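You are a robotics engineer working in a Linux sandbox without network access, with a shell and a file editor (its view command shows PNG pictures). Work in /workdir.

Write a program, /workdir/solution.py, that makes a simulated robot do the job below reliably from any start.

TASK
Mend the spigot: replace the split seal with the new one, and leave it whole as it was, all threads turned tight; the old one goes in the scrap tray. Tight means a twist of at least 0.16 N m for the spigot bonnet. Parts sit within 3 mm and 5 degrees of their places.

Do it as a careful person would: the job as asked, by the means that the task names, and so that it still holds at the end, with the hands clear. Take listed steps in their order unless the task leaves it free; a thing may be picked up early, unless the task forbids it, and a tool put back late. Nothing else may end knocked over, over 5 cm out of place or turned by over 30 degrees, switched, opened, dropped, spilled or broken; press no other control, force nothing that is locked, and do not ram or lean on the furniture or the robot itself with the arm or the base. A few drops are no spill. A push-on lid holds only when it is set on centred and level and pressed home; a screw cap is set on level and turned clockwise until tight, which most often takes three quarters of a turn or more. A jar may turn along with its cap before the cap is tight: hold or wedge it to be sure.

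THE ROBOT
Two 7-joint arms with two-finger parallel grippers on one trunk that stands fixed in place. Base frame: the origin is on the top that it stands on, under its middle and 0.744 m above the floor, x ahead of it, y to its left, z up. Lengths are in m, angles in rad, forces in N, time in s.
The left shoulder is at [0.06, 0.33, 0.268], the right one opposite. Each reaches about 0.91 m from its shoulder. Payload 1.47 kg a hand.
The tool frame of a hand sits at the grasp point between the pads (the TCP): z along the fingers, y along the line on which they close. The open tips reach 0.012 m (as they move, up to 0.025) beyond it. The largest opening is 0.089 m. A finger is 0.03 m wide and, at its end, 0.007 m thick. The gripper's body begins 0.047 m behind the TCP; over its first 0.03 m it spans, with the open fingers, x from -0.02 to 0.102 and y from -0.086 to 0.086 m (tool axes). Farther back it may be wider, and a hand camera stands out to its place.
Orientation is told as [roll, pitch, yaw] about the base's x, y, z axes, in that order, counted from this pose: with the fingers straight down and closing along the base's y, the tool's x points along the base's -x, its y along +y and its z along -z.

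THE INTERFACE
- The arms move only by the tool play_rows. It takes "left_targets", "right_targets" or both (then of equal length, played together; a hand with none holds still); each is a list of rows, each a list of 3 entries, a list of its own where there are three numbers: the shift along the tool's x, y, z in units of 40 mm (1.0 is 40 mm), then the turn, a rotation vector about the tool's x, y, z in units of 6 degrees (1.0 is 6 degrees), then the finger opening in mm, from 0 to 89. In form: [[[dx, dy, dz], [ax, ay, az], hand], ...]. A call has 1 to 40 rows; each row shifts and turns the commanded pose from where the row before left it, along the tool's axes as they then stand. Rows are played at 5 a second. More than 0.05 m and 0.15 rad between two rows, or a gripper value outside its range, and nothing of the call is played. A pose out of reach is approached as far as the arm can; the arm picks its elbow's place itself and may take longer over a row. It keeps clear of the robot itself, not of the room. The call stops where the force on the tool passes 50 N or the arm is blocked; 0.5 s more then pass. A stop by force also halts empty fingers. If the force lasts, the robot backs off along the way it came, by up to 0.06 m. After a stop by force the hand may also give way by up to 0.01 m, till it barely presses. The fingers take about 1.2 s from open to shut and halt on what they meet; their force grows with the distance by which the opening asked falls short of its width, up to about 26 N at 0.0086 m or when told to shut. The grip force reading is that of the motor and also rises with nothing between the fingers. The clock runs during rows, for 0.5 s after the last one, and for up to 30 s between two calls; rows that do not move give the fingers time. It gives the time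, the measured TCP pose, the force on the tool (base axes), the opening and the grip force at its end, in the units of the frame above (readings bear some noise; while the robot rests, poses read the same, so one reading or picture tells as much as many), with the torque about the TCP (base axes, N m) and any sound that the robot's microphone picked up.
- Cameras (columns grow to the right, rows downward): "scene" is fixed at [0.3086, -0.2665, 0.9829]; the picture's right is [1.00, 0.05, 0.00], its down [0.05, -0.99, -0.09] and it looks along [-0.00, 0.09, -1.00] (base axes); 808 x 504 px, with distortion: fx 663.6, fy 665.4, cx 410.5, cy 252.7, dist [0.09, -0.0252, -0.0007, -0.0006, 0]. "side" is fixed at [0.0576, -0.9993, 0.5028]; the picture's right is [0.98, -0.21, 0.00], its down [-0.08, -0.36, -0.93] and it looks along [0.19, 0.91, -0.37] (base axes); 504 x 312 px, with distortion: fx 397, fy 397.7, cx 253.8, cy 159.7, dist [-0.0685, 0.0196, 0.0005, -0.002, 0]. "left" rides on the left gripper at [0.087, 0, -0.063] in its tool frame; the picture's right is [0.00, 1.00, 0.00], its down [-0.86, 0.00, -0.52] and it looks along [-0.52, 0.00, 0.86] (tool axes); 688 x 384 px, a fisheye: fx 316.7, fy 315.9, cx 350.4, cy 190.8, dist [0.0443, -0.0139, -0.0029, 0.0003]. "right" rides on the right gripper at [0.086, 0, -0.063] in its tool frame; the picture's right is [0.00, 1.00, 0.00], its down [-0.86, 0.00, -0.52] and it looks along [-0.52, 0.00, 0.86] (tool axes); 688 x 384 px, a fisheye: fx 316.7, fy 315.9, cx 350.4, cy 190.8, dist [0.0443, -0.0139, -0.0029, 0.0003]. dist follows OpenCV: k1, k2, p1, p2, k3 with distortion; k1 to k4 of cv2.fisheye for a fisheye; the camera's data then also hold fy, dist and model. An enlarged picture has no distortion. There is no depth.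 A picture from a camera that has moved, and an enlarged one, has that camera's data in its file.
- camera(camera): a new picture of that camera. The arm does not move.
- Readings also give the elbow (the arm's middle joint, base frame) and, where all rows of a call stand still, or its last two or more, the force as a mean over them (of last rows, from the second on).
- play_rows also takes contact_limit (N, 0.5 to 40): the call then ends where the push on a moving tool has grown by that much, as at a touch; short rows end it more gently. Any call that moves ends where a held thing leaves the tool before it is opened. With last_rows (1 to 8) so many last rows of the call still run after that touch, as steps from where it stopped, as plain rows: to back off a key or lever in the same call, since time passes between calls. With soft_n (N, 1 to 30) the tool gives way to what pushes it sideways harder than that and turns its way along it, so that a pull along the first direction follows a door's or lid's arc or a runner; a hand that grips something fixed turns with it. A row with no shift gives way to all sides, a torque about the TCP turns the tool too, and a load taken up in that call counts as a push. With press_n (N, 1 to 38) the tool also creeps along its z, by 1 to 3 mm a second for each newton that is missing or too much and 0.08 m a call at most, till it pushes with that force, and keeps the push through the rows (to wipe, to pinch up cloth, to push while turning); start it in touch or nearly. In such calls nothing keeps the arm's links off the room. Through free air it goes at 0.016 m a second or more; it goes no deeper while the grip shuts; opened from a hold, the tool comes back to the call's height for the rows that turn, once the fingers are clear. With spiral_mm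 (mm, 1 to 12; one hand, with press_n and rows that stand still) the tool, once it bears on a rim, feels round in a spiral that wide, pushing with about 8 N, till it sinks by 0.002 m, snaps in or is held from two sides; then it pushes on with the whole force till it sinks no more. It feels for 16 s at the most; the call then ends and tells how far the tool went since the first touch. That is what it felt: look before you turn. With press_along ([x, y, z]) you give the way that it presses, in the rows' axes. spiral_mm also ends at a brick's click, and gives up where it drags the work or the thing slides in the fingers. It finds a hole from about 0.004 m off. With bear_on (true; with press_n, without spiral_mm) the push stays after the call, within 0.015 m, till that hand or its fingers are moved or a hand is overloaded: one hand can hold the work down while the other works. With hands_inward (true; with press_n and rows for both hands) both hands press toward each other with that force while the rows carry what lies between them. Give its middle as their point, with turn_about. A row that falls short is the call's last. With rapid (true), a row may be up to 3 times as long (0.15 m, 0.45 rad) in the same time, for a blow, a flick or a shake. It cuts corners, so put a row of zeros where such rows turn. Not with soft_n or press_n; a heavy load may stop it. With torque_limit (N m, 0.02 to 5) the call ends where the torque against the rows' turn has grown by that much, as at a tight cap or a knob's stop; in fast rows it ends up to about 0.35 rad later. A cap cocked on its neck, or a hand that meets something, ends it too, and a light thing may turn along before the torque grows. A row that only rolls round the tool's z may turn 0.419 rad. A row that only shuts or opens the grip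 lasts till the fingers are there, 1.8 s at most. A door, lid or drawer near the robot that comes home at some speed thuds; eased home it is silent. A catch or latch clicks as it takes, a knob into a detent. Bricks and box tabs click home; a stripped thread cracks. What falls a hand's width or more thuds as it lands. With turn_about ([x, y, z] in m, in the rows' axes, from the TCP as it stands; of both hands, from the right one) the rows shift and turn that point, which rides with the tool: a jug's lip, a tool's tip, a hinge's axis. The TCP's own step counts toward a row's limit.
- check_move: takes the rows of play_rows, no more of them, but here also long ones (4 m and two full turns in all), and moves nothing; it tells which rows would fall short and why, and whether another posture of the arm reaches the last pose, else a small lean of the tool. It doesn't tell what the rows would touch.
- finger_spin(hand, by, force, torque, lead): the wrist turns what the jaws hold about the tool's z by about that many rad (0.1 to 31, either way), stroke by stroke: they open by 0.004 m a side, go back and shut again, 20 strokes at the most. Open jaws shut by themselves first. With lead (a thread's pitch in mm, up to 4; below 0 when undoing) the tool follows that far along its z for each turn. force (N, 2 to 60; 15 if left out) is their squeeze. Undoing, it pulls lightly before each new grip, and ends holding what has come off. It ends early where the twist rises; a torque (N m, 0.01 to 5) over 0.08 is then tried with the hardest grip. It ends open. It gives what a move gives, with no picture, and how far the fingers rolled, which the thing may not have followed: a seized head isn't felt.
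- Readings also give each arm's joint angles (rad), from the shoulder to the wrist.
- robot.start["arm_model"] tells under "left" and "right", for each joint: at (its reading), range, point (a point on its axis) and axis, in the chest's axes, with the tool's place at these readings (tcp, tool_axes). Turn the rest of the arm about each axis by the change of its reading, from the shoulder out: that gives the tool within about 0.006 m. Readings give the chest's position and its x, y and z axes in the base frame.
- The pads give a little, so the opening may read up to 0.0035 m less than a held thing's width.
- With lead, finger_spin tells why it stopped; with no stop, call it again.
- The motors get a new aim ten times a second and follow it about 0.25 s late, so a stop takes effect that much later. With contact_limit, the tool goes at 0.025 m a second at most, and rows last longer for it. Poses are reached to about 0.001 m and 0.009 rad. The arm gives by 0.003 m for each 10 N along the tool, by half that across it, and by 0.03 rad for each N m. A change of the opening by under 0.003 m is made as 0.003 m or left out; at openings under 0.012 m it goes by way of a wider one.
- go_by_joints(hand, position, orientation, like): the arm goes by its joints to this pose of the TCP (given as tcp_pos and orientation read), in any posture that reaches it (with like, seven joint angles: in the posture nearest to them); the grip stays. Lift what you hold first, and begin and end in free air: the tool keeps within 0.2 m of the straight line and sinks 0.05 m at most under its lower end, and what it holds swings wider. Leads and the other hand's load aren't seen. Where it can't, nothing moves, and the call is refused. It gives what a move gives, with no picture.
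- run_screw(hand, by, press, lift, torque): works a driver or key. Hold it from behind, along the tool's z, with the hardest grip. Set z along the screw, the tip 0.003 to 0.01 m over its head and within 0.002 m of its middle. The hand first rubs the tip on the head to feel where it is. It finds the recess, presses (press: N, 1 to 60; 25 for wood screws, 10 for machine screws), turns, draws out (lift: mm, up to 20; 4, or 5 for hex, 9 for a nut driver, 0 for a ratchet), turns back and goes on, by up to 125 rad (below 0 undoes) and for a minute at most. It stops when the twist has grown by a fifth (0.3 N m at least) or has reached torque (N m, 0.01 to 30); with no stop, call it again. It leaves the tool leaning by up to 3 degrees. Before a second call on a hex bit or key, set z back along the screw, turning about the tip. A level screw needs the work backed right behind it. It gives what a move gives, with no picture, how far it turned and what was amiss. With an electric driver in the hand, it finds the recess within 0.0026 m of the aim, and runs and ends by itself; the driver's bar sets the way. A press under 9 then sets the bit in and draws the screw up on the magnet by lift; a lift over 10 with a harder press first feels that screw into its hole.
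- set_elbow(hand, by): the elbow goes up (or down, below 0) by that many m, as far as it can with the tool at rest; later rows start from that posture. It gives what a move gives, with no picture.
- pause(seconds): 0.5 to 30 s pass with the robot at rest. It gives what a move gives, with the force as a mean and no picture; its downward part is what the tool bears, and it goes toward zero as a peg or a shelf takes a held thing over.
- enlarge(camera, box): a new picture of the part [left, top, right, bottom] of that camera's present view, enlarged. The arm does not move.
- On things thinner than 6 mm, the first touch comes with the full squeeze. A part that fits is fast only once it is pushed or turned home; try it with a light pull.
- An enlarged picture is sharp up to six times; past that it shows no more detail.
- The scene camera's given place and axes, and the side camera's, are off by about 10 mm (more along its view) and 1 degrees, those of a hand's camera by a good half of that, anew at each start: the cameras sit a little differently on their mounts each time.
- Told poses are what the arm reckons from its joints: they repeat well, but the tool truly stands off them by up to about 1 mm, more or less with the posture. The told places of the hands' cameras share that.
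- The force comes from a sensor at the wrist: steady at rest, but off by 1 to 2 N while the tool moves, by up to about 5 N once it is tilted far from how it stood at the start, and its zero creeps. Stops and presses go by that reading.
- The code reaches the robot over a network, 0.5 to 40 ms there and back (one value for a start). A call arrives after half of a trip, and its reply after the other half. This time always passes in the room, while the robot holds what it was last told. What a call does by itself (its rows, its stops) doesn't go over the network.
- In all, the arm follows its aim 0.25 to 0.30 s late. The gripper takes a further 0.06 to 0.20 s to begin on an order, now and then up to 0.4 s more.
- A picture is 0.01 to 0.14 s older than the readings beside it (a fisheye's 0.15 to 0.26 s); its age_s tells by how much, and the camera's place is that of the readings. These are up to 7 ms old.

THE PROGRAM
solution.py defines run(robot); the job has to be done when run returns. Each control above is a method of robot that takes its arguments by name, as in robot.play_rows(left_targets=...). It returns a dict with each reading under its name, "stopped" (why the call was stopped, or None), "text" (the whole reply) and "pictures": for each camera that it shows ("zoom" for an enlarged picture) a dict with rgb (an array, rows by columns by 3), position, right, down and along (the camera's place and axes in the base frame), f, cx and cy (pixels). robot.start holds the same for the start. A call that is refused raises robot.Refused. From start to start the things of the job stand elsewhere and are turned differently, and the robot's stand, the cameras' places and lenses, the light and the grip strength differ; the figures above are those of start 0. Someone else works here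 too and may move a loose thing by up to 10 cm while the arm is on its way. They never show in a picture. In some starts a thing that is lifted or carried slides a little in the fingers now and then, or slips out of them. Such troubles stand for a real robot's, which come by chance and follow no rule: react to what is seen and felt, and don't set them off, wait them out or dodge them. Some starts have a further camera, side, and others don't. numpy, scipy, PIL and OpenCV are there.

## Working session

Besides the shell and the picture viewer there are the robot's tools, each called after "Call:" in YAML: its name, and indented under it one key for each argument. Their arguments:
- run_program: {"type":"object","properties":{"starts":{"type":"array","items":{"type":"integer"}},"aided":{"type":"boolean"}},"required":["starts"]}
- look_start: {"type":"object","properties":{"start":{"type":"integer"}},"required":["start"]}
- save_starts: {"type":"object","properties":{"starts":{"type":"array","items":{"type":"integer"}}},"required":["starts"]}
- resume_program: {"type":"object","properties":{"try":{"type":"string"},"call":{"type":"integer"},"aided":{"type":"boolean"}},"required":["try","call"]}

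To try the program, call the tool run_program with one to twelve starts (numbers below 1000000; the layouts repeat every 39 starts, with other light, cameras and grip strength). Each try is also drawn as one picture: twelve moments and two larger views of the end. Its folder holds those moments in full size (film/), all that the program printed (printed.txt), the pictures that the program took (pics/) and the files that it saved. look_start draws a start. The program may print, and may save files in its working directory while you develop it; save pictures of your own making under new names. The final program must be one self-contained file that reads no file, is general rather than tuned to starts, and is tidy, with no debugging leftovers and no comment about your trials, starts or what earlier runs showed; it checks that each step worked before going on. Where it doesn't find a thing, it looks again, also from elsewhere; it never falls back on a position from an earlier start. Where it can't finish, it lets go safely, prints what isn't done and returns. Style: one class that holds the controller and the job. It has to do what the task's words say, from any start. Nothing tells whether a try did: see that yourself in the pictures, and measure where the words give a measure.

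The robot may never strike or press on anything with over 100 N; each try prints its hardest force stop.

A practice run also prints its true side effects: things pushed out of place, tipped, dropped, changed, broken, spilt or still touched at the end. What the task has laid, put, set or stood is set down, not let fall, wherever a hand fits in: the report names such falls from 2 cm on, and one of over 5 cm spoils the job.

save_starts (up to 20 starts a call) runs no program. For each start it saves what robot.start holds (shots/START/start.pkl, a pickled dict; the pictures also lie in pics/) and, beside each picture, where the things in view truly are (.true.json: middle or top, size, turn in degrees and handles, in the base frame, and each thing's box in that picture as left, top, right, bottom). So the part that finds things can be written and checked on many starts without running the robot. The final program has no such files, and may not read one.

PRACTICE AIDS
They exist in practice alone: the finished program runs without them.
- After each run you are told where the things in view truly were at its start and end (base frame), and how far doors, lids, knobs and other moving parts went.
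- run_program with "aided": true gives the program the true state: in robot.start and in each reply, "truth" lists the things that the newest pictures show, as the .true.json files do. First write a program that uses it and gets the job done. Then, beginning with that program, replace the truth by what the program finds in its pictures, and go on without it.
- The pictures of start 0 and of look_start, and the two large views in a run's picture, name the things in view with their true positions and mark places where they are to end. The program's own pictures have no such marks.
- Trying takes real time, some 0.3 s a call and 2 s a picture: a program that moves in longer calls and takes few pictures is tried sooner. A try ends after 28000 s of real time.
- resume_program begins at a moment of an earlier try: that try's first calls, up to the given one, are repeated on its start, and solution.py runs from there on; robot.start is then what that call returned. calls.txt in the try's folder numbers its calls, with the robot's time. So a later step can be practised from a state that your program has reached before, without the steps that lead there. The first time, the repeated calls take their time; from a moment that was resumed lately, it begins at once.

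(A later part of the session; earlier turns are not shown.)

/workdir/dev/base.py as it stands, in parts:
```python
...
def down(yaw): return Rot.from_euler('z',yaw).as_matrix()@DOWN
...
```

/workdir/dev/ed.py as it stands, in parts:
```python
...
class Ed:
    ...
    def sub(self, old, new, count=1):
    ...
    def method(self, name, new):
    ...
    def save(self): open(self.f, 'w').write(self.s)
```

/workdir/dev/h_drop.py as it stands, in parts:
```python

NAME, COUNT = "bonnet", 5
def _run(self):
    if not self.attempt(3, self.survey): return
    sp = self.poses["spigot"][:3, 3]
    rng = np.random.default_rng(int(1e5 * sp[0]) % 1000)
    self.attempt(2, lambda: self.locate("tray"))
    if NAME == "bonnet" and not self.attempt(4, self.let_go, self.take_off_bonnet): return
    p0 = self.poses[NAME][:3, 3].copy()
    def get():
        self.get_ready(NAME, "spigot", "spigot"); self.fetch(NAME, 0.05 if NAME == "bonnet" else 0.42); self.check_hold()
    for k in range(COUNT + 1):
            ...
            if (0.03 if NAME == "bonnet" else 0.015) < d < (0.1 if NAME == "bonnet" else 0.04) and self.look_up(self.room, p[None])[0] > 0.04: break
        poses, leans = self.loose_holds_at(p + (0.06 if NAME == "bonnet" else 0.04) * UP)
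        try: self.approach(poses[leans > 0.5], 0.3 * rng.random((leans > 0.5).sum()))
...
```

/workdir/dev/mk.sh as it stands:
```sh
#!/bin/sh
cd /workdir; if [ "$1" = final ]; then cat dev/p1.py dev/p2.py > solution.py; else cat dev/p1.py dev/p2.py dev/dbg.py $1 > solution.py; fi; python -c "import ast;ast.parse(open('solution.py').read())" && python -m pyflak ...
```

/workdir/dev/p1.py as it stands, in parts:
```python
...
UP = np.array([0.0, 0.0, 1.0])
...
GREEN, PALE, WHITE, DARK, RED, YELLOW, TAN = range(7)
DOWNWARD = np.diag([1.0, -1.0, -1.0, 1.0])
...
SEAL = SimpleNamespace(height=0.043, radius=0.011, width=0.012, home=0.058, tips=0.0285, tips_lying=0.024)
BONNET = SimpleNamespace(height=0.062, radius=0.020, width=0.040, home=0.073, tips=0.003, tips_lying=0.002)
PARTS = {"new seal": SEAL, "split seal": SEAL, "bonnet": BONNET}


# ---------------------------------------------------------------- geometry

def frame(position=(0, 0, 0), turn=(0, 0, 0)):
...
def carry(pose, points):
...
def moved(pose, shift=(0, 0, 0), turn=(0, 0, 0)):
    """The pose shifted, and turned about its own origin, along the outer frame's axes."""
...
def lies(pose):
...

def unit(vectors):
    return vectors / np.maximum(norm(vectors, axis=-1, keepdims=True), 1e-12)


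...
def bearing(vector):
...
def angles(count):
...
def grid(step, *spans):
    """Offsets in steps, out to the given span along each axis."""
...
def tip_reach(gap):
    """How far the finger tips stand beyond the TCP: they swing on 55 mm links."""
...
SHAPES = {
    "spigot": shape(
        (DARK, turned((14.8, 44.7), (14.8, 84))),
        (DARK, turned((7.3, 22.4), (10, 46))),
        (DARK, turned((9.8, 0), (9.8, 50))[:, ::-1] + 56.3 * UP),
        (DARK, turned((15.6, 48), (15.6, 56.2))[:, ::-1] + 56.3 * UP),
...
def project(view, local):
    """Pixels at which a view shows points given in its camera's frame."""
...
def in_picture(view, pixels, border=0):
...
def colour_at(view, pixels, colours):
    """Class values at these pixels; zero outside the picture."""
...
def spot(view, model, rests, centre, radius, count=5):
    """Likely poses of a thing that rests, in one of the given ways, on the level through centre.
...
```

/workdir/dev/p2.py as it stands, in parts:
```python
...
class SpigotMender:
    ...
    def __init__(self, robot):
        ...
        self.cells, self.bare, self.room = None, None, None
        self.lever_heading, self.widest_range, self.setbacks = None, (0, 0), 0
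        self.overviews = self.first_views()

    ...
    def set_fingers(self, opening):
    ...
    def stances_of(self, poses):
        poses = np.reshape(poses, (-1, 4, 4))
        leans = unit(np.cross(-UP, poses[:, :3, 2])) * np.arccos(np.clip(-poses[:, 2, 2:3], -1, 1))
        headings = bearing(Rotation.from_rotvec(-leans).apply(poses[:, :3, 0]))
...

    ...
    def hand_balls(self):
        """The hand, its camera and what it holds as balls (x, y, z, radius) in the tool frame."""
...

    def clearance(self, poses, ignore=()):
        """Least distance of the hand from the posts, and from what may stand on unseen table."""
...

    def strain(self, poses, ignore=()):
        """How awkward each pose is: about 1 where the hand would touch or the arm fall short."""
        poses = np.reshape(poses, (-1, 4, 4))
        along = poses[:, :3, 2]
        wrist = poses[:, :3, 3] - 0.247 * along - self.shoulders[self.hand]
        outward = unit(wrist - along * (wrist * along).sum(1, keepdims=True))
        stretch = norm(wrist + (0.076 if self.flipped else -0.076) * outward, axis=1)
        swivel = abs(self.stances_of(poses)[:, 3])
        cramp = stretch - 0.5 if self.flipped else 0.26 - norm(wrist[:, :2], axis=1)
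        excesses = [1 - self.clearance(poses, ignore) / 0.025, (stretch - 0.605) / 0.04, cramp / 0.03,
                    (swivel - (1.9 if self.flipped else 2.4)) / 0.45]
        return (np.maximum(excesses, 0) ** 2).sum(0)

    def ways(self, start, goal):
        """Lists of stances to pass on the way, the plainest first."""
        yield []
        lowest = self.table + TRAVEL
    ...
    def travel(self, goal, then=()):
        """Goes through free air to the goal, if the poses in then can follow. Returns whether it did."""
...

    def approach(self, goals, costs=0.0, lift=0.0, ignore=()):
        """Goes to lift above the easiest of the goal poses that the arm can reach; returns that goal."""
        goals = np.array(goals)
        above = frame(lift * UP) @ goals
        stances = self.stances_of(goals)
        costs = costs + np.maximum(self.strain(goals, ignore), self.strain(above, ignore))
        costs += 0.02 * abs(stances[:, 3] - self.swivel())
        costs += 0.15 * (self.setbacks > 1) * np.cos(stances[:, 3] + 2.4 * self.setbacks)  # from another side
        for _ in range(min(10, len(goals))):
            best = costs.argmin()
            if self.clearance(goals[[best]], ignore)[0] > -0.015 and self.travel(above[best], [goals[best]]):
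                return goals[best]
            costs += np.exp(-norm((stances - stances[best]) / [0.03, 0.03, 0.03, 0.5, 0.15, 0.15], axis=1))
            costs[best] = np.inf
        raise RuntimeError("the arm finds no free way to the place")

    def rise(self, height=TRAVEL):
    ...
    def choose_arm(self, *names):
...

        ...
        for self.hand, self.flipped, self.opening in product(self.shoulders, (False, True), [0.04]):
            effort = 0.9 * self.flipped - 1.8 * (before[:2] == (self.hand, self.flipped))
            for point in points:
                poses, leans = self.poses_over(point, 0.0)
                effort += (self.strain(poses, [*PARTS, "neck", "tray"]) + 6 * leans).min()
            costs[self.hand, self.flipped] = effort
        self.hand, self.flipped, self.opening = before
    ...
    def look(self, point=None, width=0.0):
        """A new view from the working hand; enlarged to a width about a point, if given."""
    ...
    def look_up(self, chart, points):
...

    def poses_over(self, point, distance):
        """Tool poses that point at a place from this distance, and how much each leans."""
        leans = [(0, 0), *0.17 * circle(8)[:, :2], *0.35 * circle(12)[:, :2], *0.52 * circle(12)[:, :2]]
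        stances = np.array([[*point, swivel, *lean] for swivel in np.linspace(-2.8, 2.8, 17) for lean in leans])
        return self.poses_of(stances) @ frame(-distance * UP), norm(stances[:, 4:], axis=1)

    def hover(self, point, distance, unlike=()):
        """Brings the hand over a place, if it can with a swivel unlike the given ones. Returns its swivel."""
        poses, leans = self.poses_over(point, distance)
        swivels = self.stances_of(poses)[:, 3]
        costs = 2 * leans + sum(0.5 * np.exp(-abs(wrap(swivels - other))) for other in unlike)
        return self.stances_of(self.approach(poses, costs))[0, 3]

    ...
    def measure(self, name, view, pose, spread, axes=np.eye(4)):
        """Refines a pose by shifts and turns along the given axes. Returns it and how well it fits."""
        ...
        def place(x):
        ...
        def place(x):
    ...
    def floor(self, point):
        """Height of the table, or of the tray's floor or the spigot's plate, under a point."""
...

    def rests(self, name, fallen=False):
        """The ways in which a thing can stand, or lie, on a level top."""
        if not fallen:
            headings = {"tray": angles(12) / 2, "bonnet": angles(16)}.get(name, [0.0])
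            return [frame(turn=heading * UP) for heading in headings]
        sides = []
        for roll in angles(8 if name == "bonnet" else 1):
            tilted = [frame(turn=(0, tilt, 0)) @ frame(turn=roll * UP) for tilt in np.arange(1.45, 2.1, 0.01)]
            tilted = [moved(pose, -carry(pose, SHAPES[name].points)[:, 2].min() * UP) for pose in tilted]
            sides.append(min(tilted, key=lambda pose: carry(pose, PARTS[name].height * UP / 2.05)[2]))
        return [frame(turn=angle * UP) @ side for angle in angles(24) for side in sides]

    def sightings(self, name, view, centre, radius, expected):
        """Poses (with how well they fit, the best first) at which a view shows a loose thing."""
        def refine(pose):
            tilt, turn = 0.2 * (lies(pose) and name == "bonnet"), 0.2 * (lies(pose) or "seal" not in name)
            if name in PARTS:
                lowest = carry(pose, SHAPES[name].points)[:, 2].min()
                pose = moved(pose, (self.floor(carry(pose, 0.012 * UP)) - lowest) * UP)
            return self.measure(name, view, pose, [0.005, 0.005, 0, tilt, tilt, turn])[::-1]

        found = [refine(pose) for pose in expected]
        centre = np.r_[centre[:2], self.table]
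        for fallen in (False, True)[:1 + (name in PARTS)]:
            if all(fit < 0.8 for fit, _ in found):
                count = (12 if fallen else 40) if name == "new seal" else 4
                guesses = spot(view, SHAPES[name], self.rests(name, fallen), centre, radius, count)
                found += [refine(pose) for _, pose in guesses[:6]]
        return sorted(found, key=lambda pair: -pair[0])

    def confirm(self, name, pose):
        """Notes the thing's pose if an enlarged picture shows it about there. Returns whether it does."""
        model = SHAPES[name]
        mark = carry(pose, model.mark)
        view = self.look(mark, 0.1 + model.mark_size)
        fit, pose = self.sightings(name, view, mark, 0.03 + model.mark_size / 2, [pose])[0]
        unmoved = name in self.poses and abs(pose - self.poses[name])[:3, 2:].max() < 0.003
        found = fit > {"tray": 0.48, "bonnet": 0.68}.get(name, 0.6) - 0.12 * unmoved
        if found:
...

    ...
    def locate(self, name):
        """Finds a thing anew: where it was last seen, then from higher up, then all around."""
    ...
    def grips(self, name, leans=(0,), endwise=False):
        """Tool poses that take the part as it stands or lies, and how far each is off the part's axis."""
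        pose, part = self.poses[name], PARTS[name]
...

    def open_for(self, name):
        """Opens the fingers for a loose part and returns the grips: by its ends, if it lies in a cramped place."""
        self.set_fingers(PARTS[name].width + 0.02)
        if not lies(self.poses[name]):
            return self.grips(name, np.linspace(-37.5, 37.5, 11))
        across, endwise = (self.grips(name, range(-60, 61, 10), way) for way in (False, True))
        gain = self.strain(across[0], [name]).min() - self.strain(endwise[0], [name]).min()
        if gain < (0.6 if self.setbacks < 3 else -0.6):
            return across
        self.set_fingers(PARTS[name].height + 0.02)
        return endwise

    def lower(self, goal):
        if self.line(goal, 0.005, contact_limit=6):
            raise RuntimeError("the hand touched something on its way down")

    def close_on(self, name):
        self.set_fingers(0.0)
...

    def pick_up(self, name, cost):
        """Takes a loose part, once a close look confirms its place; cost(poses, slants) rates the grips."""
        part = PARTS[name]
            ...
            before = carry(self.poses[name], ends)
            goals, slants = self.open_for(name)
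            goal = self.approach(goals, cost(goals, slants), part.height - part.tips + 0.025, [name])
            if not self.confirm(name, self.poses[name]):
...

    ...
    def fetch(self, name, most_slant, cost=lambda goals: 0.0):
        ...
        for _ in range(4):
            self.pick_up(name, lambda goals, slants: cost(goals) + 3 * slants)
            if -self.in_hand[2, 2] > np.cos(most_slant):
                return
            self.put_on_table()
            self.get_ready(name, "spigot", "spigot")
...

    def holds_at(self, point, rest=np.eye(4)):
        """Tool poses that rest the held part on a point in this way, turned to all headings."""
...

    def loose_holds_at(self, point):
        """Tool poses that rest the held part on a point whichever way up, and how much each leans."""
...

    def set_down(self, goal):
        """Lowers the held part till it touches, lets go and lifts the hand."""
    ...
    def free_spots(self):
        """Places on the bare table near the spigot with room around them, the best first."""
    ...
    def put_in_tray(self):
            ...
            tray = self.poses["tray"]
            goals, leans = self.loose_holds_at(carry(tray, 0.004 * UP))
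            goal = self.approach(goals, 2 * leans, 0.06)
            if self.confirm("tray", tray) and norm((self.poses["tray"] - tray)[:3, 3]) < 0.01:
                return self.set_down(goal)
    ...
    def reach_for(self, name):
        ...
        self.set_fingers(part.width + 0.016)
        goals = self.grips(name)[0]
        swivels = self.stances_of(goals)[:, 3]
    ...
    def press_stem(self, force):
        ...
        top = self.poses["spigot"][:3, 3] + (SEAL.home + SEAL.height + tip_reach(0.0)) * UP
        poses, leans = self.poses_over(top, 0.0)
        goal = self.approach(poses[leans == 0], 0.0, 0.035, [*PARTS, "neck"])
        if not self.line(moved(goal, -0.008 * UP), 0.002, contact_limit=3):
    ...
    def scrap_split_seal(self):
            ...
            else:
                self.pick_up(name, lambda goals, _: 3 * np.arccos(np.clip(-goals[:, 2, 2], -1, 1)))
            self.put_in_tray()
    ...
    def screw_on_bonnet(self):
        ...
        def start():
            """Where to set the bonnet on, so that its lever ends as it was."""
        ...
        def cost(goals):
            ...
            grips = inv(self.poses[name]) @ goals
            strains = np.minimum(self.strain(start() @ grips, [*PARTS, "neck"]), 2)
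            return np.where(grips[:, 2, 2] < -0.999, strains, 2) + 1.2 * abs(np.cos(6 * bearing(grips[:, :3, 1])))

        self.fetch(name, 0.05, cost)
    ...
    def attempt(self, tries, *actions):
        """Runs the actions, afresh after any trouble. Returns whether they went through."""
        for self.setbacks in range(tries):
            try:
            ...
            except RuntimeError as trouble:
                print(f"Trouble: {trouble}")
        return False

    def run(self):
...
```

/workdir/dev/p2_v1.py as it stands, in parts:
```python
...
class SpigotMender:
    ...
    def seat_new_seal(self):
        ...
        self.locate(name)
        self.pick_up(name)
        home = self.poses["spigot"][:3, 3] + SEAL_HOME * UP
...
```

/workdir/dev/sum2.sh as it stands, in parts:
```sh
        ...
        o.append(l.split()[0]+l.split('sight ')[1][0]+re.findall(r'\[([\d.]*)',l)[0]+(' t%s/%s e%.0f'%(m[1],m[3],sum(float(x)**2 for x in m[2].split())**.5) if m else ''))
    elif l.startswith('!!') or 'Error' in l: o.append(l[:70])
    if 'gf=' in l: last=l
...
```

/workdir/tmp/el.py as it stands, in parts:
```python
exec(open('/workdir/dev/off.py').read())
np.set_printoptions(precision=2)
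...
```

```bash
cd /workdir && cp dev/p2.py tmp/p2_033.py && cp dev/p1.py tmp/p1_033.py && cat > tmp/e.py <<'E'
import sys; sys.path.insert(0,'dev')
from ed import Ed
e=Ed('dev/p2.py')
e.sub('''        self.lever_heading, self.widest_range, self.setbacks = None, (0, 0), 0
''','''        self.lever_heading, self.widest_range = None, (0, 0)
        self.last_goal, self.shunned = np.zeros(6), []
''')
e.method('clearance','''
    def wrists(self, poses):
        """Where the wrist's middle joint is at these tool poses, counted from the shoulder."""
        along = poses[:, :3, 2]
        heels = poses[:, :3, 3] - 0.247 * along - self.shoulders[self.hand]
        outward = unit(heels - along * (heels * along).sum(1, keepdims=True))
        return heels + (0.076 if self.flipped else -0.076) * outward

    def clearance(self, poses, ignore=()):
        """Least distance of hand and wrist from the posts, and from what may stand on unseen table.

        Unseen things are taken to be as steep as a leaning board; a leaning hand keeps farther from them.
        """
        balls, posts = np.vstack([self.hand_balls(), (0, 0, -0.247, 0.055)]), self.posts(ignore)
        points = np.einsum("nij,mj->nmi", poses[:, :3, :3], balls[:, :3]) + poses[:, None, :3, 3]
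        points[:, -1] = self.shoulders[self.hand] + self.wrists(poses)
        heights = points[..., 2] - self.table
        beside = norm(points[..., None, :2] - posts[:, :2], axis=-1) - posts[:, 2]
        above = heights[..., None] - posts[:, 3]
        gaps = np.where((beside > 0) & (above > 0), np.hypot(beside, above), np.maximum(beside, above)).min(-1)
        gaps = np.minimum(gaps, np.where(balls[:, 2] < -0.02, heights, 1.0))
        room = self.look_up(self.room, points) - 0.08 * np.outer(norm(poses[:, :2, 2], axis=1), balls[:, 2] < -0.15)
        gaps = np.minimum(gaps, np.maximum((2 * room + heights) / 5 ** 0.5, heights - 0.27))
        return (gaps - balls[:, 3]).min(1)
''')
e.method('strain','''
    def strain(self, poses, ignore=()):
        """How awkward each pose is: about 1 where the hand would touch or the arm fall short."""
        poses = np.reshape(poses, (-1, 4, 4))
        wrists, swivel = self.wrists(poses), abs(self.stances_of(poses)[:, 3])
        stretch = norm(wrists, axis=1)
        cramp = stretch - 0.5 if self.flipped else 0.185 - norm(wrists[:, :2], axis=1)
        excesses = [1 - self.clearance(poses, ignore) / 0.025, (stretch - 0.605) / 0.04, cramp / 0.03,
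                    (swivel - (1.9 if self.flipped else 2.4)) / 0.45]
        return (np.maximum(excesses, 0) ** 2).sum(0)

    def effort(self, poses, ignore=()):
        """The strain, steeper as it nears a touch, and more for poses like those that led to trouble."""
        strains, stances = self.strain(poses, ignore), self.stances_of(poses)
        return strains + strains ** 3 + 0.5 * sum(likeness(stances, other) for other in self.shunned)
''')
e.method('approach','''
    def approach(self, goals, costs=0.0, lift=0.0, ignore=()):
        """Goes to lift above the easiest of the goal poses that the arm can reach; returns that goal."""
        goals = np.array(goals)
        above, stances = frame(lift * UP) @ goals, self.stances_of(goals)
        costs = costs + np.maximum(self.effort(goals, ignore), self.effort(above, ignore))
        costs += 0.02 * abs(stances[:, 3] - self.swivel())
        for _ in range(min(10, len(goals))):
            best = costs.argmin()
            self.last_goal = stances[best]
            if self.clearance(goals[[best]], ignore)[0] > -0.015 and self.travel(above[best], [goals[best]]):
                return goals[best]
            costs += likeness(stances, stances[best])
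            costs[best] = np.inf
        raise RuntimeError("the arm finds no free way to the place")
''')
e.method('rests','''
    def rests(self, name, fallen=False):
        """The ways in which a thing can stand on a level top; if fallen, lie there or be tipped on an edge."""
        if not fallen:
            headings = {"tray": angles(12) / 2, "bonnet": angles(16)}.get(name, [0.0])
            return [frame(turn=heading * UP) for heading in headings]
        sides = []
        for roll in angles(8 if name == "bonnet" else 1):
            tilted = [frame(turn=(0, tilt, 0)) @ frame(turn=roll * UP) for tilt in np.arange(1.45, 2.1, 0.01)]
            tilted = [moved(pose, -carry(pose, SHAPES[name].points)[:, 2].min() * UP) for pose in tilted]
            sides.append(min(tilted, key=lambda pose: carry(pose, 0.49 * PARTS[name].height * UP)[2]))
        return [frame(turn=angle * UP) @ side for angle in angles(24) for side in sides]
'''.replace("; if fallen, lie there or be tipped on an edge",", or lie there if it has fallen"))
e.method('sightings','''
    def sightings(self, name, view, centre, radius, expected):
        """Poses (with how well they fit, the best first) at which a view shows a loose thing."""
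        def refine(pose, tilt=0.0):
            tilt = max(tilt, 0.2 * (lies(pose) and name == "bonnet"))
            turn = 0.2 * (lies(pose) or "seal" not in name)
            if name in PARTS:
                lowest = carry(pose, SHAPES[name].points)[:, 2].min()
                pose = moved(pose, (self.floor(carry(pose, 0.012 * UP)) - lowest) * UP)
            return self.measure(name, view, pose, [0.005, 0.005, 0, tilt, tilt, turn])[::-1]

        found = [refine(pose) for pose in expected]
        centre = np.r_[centre[:2], self.table]
        for fallen in (False, True)[:1 + (name in PARTS)]:
            if all(fit < 0.8 for fit, _ in found):
                count = (12 if fallen else 40) if name == "new seal" else 4
                guesses = spot(view, SHAPES[name], self.rests(name, fallen), centre, radius, count)
                found += [refine(pose) for _, pose in guesses[:6]]
        found.sort(key=lambda pair: -pair[0])
        if name in PARTS and found and found[0][0] < FOUND[name]:  # it may rest tipped on some edge
            found += [(fit - 0.1, pose) for fit, pose in (refine(pose, 0.2) for _, pose in found[:6])]
        return sorted(found, key=lambda pair: -pair[0])
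''')
e.sub('''{"tray": 0.48, "bonnet": 0.68}.get(name, 0.6) - 0.12''','''FOUND[name] - 0.12''')
e.method('grips','''
    def grips(self, name, pose, leans=(0,), endwise=False):
        """Tool poses that take a part as it stands or lies, and how far each is off the part's axis."""
        part = PARTS[name]
        turns = np.radians([70, 90, 110, -70, -90, -110] if endwise else [0, 180])
        headings = bearing(pose[:3, 2]) + turns if lies(pose) else bearing(pose[:3, 0]) + angles(48)
        poses = []
        for heading, lean in product(headings, np.radians(leans)):
            turn = frame(turn=heading * UP) @ DOWNWARD @ frame(turn=(0, lean, 0))
            slant = norm(np.cross(turn[:3, 2], pose[:3, 2]))
            tips = carry(pose, ((part.tips_lying if lies(pose) else part.tips) + 0.015 * slant) * UP)
            if endwise:
                tips = carry(pose, part.height / 2 * UP) + 0.015 * turn[:3, 2]
            if lies(pose):
                tips[2] = self.floor(tips) + 0.003 + 0.015 * abs(np.sin(lean))
            poses.append(moved(turn, tips) @ frame(-tip_reach(part.width) * UP))
        return np.array(poses)
'''.replace(", and how far each is off the part's axis",""))
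e.method('open_for','''
    def open_for(self, name):
        """Opens the fingers for a loose part. Returns the grips on it, and what speaks against each.

        A grip along the part's axis is best. One by its two ends serves where it lies in a cramped place.
        """
        pose, part = self.poses[name], PARTS[name]
        self.set_fingers(part.width + 0.02)
        if not lies(pose):
            goals = self.grips(name, pose, np.linspace(-37.5, 37.5, 11))
            return goals, 3 * slants(inv(pose) @ goals)
        goals, endwise = (self.grips(name, pose, range(-60, 61, 10), way) for way in (False, True))
        if self.effort(goals, [name]).min() < self.effort(endwise, [name]).min() + 0.7:
            return goals, slants(goals) if name == "split seal" else 0.5 * slants(inv(pose) @ goals)
        self.set_fingers(part.height + 0.02)
        return endwise, 0.5 * slants(endwise) + abs(endwise[:, :3, 0] @ pose[:3, 2])
''')
e.sub('''    def pick_up(self, name, cost):
        """Takes a loose part, once a close look confirms its place; cost(poses, slants) rates the grips."""''','''    def pick_up(self, name, cost=lambda goals: 0.0):
        """Takes a loose part, once a close look confirms its place; cost adds to the rating of the grips."""''')
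e.sub('''            goals, slants = self.open_for(name)
            goal = self.approach(goals, cost(goals, slants),''','''            goals, costs = self.open_for(name)
            goal = self.approach(goals, costs + cost(goals),''')
e.sub('''            self.pick_up(name, lambda goals, slants: cost(goals) + 3 * slants)
            if -self.in_hand[2, 2] > np.cos(most_slant):''','''            self.pick_up(name, cost)
            if slants(self.in_hand) < most_slant:''')
e.sub('''self.pick_up(name, lambda goals, _: 3 * np.arccos(np.clip(-goals[:, 2, 2], -1, 1)))''','''self.pick_up(name)''')
e.sub("goals = self.grips(name)[0]","goals = self.grips(name, self.poses[name])")
e.sub("* np.arccos(np.clip(-poses[:, 2, 2:3], -1, 1))","* slants(poses)[:, None]")
e.sub('''            strains = np.minimum(self.strain(start() @ grips, [*PARTS, "neck"]), 2)
            return np.where(grips[:, 2, 2] < -0.999, strains, 2) + 1.2 * abs(np.cos(6 * bearing(grips[:, :3, 1])))
''','''            strains = np.where(slants(grips) < 0.05, self.strain(start() @ grips, [*PARTS, "neck"]), 1)
            return strains + 1.2 * abs(np.cos(6 * bearing(grips[:, :3, 1]))) * (slants(grips) < 0.7)
''')
e.method('put_on_table','''
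    def ways_to_put(self, point):
        """Tool poses that put the held part on a point, and what speaks against each.

        A part held well aslant may be let go a little tipped, for it rights itself. One that was found
        lying may be laid down again, so that the next grip can come from its top end.
        """
        name, found = self.held, self.poses[self.held]
        axis = unit(np.cross(self.in_hand[2, :3], -UP))
        for tip in [0.0, 0.13, 0.26] if slants(self.in_hand) > 0.55 else [0.0]:
            for goal in self.holds_at(point, frame(PARTS[name].radius * np.sin(tip) * UP, tip * axis)):
                yield goal, tip
        if lies(found):
            for goal in self.holds_at(point, moved(found, -np.r_[found[:2, 3], self.floor(found[:3, 3])])):
                yield goal, 0.7 + 0.3 * self.strain(self.grips(name, goal @ self.in_hand, (-60, 60))).min()

    def put_on_table(self):
        """Puts the held part on a spot that the hand camera shows to be bare."""
        for _ in range(6):
            options = [(goal, cost + 0.06 * rank) for rank, point in enumerate(self.free_spots())
                       for goal, cost in self.ways_to_put(point)]
            if not options:
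                break
            goal = self.approach(*map(np.array, zip(*options)), 0.09)
            view, point = self.look(), np.r_[(goal @ self.in_hand)[:2, 3], self.table]
            pixels = project(view, carry(inv(view.pose), point + grid(0.004, 0.024, 0.024, 0)))
            if (colour_at(view, pixels, GREEN) + ~in_picture(view, pixels)).mean() > 0.7:
                return self.set_down(goal)
            self.bare &= norm(self.cells - point, axis=-1) > 0.03
        raise RuntimeError(f"there is no free place for the {self.held}")
''')
e.sub('''        for self.setbacks in range(tries):''','''        for _ in range(tries):''')
e.sub('''                print(f"Trouble: {trouble}")
''','''                print(f"Trouble: {trouble}")
                self.shunned.append(self.last_goal)
''')
e.method('loose_holds_at','')
e.sub('''            goals, leans = self.loose_holds_at(carry(tray, 0.004 * UP))
            goal = self.approach(goals, 2 * leans, 0.06)
''','''            goals = self.poses_over(carry(tray, 0.004 * UP))
            for goal in goals:
                outline = carry(goal @ self.in_hand, SHAPES[self.held].points[::5]) - goal[:3, 3]
                goal[:3, 3] -= [*outline[:, :2].mean(0), outline[:, 2].min()]
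            goal = self.approach(goals, 2 * slants(goals), 0.06)
''')
e.sub('''    def poses_over(self, point, distance):
        """Tool poses that point at a place from this distance, and how much each leans."""''','''    def poses_over(self, point, distance=0.0):
        """Tool poses, upright and leaning, that point at a place from this distance."""''')
e.sub("@ frame(-distance * UP), norm(stances[:, 4:], axis=1)","@ frame(-distance * UP)")
e.sub('''        poses, leans = self.poses_over(point, distance)
''','''        poses = self.poses_over(point, distance)
''').sub("costs = 2 * leans + sum(","costs = 2 * slants(poses) + sum(")
e.sub('''                poses, leans = self.poses_over(point, 0.0)
''','''                poses = self.poses_over(point)
''').sub("+ 6 * leans).min()","+ 6 * slants(poses)).min()")
e.sub('''        poses, leans = self.poses_over(top, 0.0)
        goal = self.approach(poses[leans == 0],''','''        poses = self.poses_over(top)
        goal = self.approach(poses[slants(poses) < 0.01],''')
e.sub('''            effort = 0.9 * self.flipped''','''            cost = 0.9 * self.flipped''').sub("effort += (self.strain","cost += (self.strain").sub("self.flipped] = effort","self.flipped] = cost")
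e.save()
p=Ed('dev/p1.py')
p.sub('''def unit(vectors):''','''def slants(poses):
    """The angles by which the poses' z axes are off straight down."""
    return np.arccos(np.clip(-poses[..., 2, 2], -1, 1))


def likeness(stances, other):
    return np.exp(-norm((stances - other) / [0.03, 0.03, 0.03, 0.5, 0.15, 0.15], axis=1))


def unit(vectors):''')
p.sub('''PARTS = {"new seal": SEAL, "split seal": SEAL, "bonnet": BONNET}
''','''PARTS = {"new seal": SEAL, "split seal": SEAL, "bonnet": BONNET}
# The share of a thing's edges that have to fit a picture for it to count as found.
FOUND = {"new seal": 0.6, "split seal": 0.55, "bonnet": 0.68, "tray": 0.48}
''').save()
E
python tmp/e.py; grep -n "setbacks\|leans" dev/p2.py | cut -c1-120
python - <<'E'
import sys; sys.path.insert(0,'/workdir/dev')
from ed import Ed
Ed('/workdir/dev/h_drop.py').sub('''poses, leans = self.loose_holds_at(p + (0.06 if NAME == "bonnet" else 0.04) * UP)''','''poses = self.poses_over(p + (0.07 if NAME == "bonnet" else 0.045) * UP, 0.02 if NAME == "bonnet" else 0.04); leans = slants(poses)''').sub('''NAME, COUNT = "bonnet", 5
def _run(self):
''','''COUNT = 4
def _run(self):
''').sub('''    self.attempt(2, lambda: self.locate("tray"))
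''','''    self.attempt(2, lambda: self.locate("tray"))
    NAME = "bonnet" if min(norm(sp[:2] - q) for q in ([.26, -.196], [.237, -.173], [.263, -.124])) < 0.003 else "new seal"
''').save()
E
sed -i "s/    elif l.startswith('!!')/    elif 'leant' in l: o.append('LEANT')\n&/" dev/sum.sh dev/sum2.sh; dev/mk.sh dev/h_drop.py
```

```text
110:        leans = Rotation.from_rotvec(np.c_[stances[:, 4:], np.zeros(len(stances))])
112:        poses[:, :3, :3] = (leans * Rotation.from_rotvec(np.outer(headings, UP))).as_matrix() * [1, -1, -1]
118:        leans = unit(np.cross(-UP, poses[:, :3, 2])) * slants(poses)[:, None]
119:        headings = bearing(Rotation.from_rotvec(-leans).apply(poses[:, :3, 0]))
121:        return np.c_[poses[:, :3, 3], wrap(swivels), leans[:, :2]]
345:        leans = [(0, 0), *0.17 * circle(8)[:, :2], *0.35 * circle(12)[:, :2], *0.52 * circle(12)[:, :2]]
346:        stances = np.array([[*point, swivel, *lean] for swivel in np.linspace(-2.8, 2.8, 17) for lean in leans])
591:    def grips(self, name, pose, leans=(0,), endwise=False):
597:        for heading, lean in product(headings, np.radians(leans)):
1523 solution.py
```

Call:
run_program:
  starts: [0,26,36,4]
  aided: true

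```text
start 0: the program ran to its end; ended at 692 s after 426 calls; force stops 0; side effects: none; picture: runs/034_start0/film.png
truly, at the start (base frame, m): new seal middle [0.325, -0.323, 0.018], turned 71.0 degrees; spigot bonnet middle [0.26, -0.196, 0.1], turned -81.0 degrees; scrap tray top [0.201, -0.321, 0.0], turned -156.0 degrees; leaflet middle [0.498, -0.128, 0.129], turned -63.0 degrees; portion ring middle [0.38, 0.118, 0.003], turned -81.0 degrees
truly, at the end (base frame, m): new seal middle [0.325, -0.323, 0.018], turned 71.0 degrees; spigot bonnet middle [0.184, 0.073, 0.011], turned -176.0 degrees; split seal middle [0.26, -0.196, 0.076], turned -81.0 degrees; scrap tray top [0.201, -0.321, 0.0], turned -156.0 degrees; pump head middle [0.242, 0.157, 0.011], turned 9.0 degrees; collar nut middle [0.337, 0.192, 0.008], turned -81.0 degrees; portion ring middle [0.38, 0.118, 0.003], turned -81.0 degrees; valve ball middle [0.206, 0.282, 0.009], turned -81.0 degrees; ball rest middle [0.203, 0.302, 0.0], turned -81.0 degrees; valve ball middle [0.199, 0.322, 0.009], turned -81.0 degrees; syrup server middle [0.326, 0.322, 0.046], turned -81.0 degrees; pump plunger middle [0.435, 0.214, 0.048], turned -81.0 degrees; leaflet middle [0.505, -0.126, 0.129], turned -65.0 degrees
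Trouble: there is no free place for the bonnet
Trouble: there is no free place for the bonnet
Trouble: there is no free place for the bonnet
Trouble: there is no free place for the bonnet
Trouble: there is no free place for the bonnet
Trouble: there is no free place for the bonnet

start 26: the program ran to its end; ended at 383 s after 254 calls; force stops 0; side effects: none; picture: runs/034_start26/film.png
truly, at the start (base frame, m): new seal middle [0.292, -0.325, 0.018], turned 91.0 degrees; spigot bonnet middle [0.237, -0.173, 0.1], turned -87.0 degrees; scrap tray top [0.112, -0.106, 0.0], turned 68.0 degrees; leaflet middle [0.491, -0.146, 0.129], turned -77.0 degrees; portion ring middle [0.39, 0.126, 0.003], turned -87.0 degrees; pump plunger middle [0.455, 0.215, 0.048], turned -87.0 degrees; collar nut middle [0.356, 0.204, 0.008], turned -87.0 degrees; pump head middle [0.257, 0.179, 0.011], turned 3.0 degrees
truly, at the end (base frame, m): new seal middle [0.292, -0.325, 0.018], turned 91.0 degrees; spigot bonnet middle [0.151, 0.064, 0.014], turned 10.0 degrees; split seal middle [0.237, -0.173, 0.076], turned -87.0 degrees; scrap tray top [0.112, -0.106, 0.0], turned 68.0 degrees; pump head middle [0.257, 0.179, 0.011], turned 3.0 degrees; scrap tray middle [0.112, -0.106, 0.007], turned -112.0 degrees; collar nut middle [0.356, 0.204, 0.008], turned -87.0 degrees; portion ring middle [0.39, 0.126, 0.003], turned -87.0 degrees; valve ball middle [0.235, 0.307, 0.009], turned -87.0 degrees; ball rest middle [0.233, 0.327, 0.0], turned -87.0 degrees; valve ball middle [0.232, 0.347, 0.009], turned -87.0 degrees; syrup server middle [0.358, 0.334, 0.046], turned -87.0 degrees; pump plunger middle [0.455, 0.215, 0.048], turned -87.0 degrees
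Trouble: there is no free place for the bonnet
Trouble: there is no free place for the bonnet
Trouble: there is no free place for the bonnet
Trouble: there is no free place for the bonnet
Trouble: there is no free place for the bonnet
Trouble: there is no free place for the bonnet

start 36: the program ran to its end; ended at 78 s after 73 calls; force stops 0; side effects: none; picture: runs/034_start36/film.png
truly, at the start (base frame, m): new seal middle [0.19, -0.291, 0.018], turned -70.0 degrees; spigot bonnet middle [0.241, -0.147, 0.1], turned -81.0 degrees; scrap tray top [0.146, 0.009, 0.001], turned 123.0 degrees; leaflet middle [0.539, -0.081, 0.129], turned -75.0 degrees; portion ring middle [0.365, 0.165, 0.004], turned -81.0 degrees; scrap tray middle [0.146, 0.009, 0.008], turned -57.0 degrees; pump plunger middle [0.421, 0.26, 0.049], turned -81.0 degrees; collar nut middle [0.323, 0.24, 0.008], turned -81.0 degrees; pump head middle [0.227, 0.205, 0.012], turned 9.0 degrees
truly, at the end (base frame, m): new seal middle [0.187, -0.36, 0.008], turned -163.0 degrees; spigot bonnet middle [0.241, -0.147, 0.1], turned -81.0 degrees; scrap tray top [0.146, 0.009, 0.001], turned 123.0 degrees; scrap tray middle [0.146, 0.009, 0.008], turned -57.0 degrees
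Trouble: the arm finds no free way to the place
Trouble: the arm finds no free way to the place
Trouble: the arm finds no free way to the place
Trouble: the arm finds no free way to the place

start 4: the program ran to its end; ended at 245 s after 191 calls; force stops 0; side effects: none; picture: runs/034_start4/film.png
truly, at the start (base frame, m): new seal middle [0.27, -0.339, 0.022], turned -75.0 degrees; spigot bonnet middle [0.222, -0.247, 0.103], turned -90.0 degrees; scrap tray top [0.16, -0.128, 0.004], turned 128.0 degrees; leaflet middle [0.551, -0.23, 0.133], turned -94.0 degrees; portion ring middle [0.391, 0.044, 0.007], turned -90.0 degrees; pump plunger middle [0.46, 0.13, 0.052], turned -90.0 degrees; collar nut middle [0.36, 0.124, 0.012], turned -90.0 degrees; pump head middle [0.26, 0.104, 0.015], turned 0.0 degrees; scrap tray middle [0.16, -0.128, 0.011], turned -52.0 degrees; syrup server middle [0.369, 0.254, 0.05], turned -90.0 degrees
truly, at the end (base frame, m): new seal middle [0.309, -0.307, 0.011], turned 166.0 degrees; spigot bonnet middle [0.222, -0.247, 0.103], turned -90.0 degrees; scrap tray top [0.16, -0.128, 0.004], turned 128.0 degrees; leaflet middle [0.551, -0.23, 0.133], turned -94.0 degrees; scrap tray middle [0.16, -0.128, 0.011], turned -52.0 degrees
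Trouble: the fingers did not close on the new seal
Trouble: the fingers did not close on the new seal
Trouble: the new seal is no longer where it was
Trouble: the fingers did not close on the new seal
Trouble: the fingers did not close on the new seal
Trouble: the fingers did not close on the new seal
Trouble: the new seal is no longer where it was
```

```bash
cd /workdir && dev/sum2.sh runs/034*; python tmp/mv.py runs/034* | grep runs/
```

```text
== runs/034_start0
 | #96b0.93 t0/0 e0 | #100b0.92 t0/0 e1 | grip39.9/0.00 | hold 0.0 [ 1.2 0.1 -0. ] tilt 0 | RESULT 1 True 15
 | #114b0.82 t103/102 e1 | #118b1.0 t102/102 e1 | grip38.4/0.35 | set ln=0.35 | #134b0.97 t102/102 e1 | #138b0.95 t102/102 e1 | grip38.8/1.05 | set ln=0.61 | #154b0.92 t0/0 e0 | #158b0.93 t0/0 e1 | grip39.6/0.00 | hold -0.0 [ 0.1 -0.3 -0.1] tilt 0 | RESULT 2 True 55
 | #172b0.72 t105/106 e2 | #176b0.93 t105/106 e1 | grip38.4/0.00 | set ln=0.00 | #192b0.99 t106/106 e1 | #196b0.93 t106/106 e1 | grip38.8/1.05 | set ln=0.53 | #212b0.95 t0/0 e1 | #216b0.93 t0/0 e0 | grip39.6/0.00 | hold -0.0 [ 0.3 -0.4 -0.3] tilt 0 | RESULT 3 True 55
 | #230b0.18 t102/113 e197 | #234b1.0 t113/113 e1 | #238b1.0 t113/113 e1 | grip38.4/0.00 | set ln=0.00 | #254b0.96 t112/113 e1 | #258b1.0 t113/113 e1 | grip38.4/0.35 | set ln=0.35 | #274b0.97 t113/113 e1 | #278b0.99 t113/113 e0 | grip38.4/0.87 | !! put_on_table there is no free place for the bonnet | !! put_on_table there is no free place for the bonnet | !! put_on_table there is no free place for the bonnet | !! put_on_table there is no free place for the bonnet | RESULT 4 False 148
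 | !! put_on_table there is no free place for the bonnet | !! put_on_table there is no free place for the bonnet
== runs/034_start26
 | #99b0.93 t101/100 e1 | #103b0.96 t100/100 e1 | grip38.8/0.35 | set ln=0.35 | #119b0.96 t100/100 e1 | #123b0.99 t100/100 e1 | grip38.4/0.53 | !! put_on_table there is no free place for the bonnet | !! put_on_table there is no free place for the bonnet | !! put_on_table there is no free place for the bonnet | !! put_on_table there is no free place for the bonnet | RESULT 1 False 115
 | !! put_on_table there is no free place for the bonnet | !! put_on_table there is no free place for the bonnet
== runs/034_start36
 | #51n0.6 t87/86 e2 | !! pick_up the arm finds no free way to the place | #57n0.71 t87/86 e1 | !! pick_up the arm finds no free way to the place | #63n0.7 t87/86 e1 | !! pick_up the arm finds no free way to the place | #69n0.7 t87/86 e1 | !! pick_up the arm finds no free way to the place | RESULT 1 False 26

== runs/034_start4
 | #51n0.74 t87/86 e1 | #55n0.78 t87/86 e2 | grip20.4/0.34 | !! pick_up the fingers did not close on the new seal | #64n0.7 t87/86 e1 | #68n0.62 t87/86 e1 | grip20.0/0.35 | !! pick_up the fingers did not close on the new seal | #77n0.67 t87/86 e1 | #81n0.01 t0/86 e84 | !! pick_up the new seal is no longer where it was | #87n0.72 t87/86 e1 | #90n0.69 t87/86 e1 | grip11.6/0.35 | set ln=0.35 | #106n0.7 t86/86 e1 | #110n0.74 t86/86 e1 | grip11.2/0.70 | set ln=0.68 | #126n0.88 t0/0 e0 | #130n0.94 t0/0 e1 | grip11.6/0.01 | hold 0.0 [-0.2 -0.1 0.4] tilt 1 | RESULT 1 True 90
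 | #144n0.66 t87/101 e1 | #148n0.62 t87/101 e1 | grip20.4/0.18 | !! pick_up the fingers did not close on the new seal | #157n0.63 t87/102 e1 | #161n0.65 t87/102 e3 | grip20.4/0.00 | !! pick_up the fingers did not close on the new seal | #170n0.63 t87/101 e1 | #174n0.6 t87/101 e1 | grip20.0/0.35 | !! pick_up the fingers did not close on the new seal | #183n0.63 t87/101 e1 | #187n0.56 t87/101 e2 | !! pick_up the new seal is no longer where it was | RESULT 2 False 49

runs/034_start0 leaflet 176 -> 183 [ 0.498 -0.128  0.129] [ 0.505 -0.126  0.129]
```

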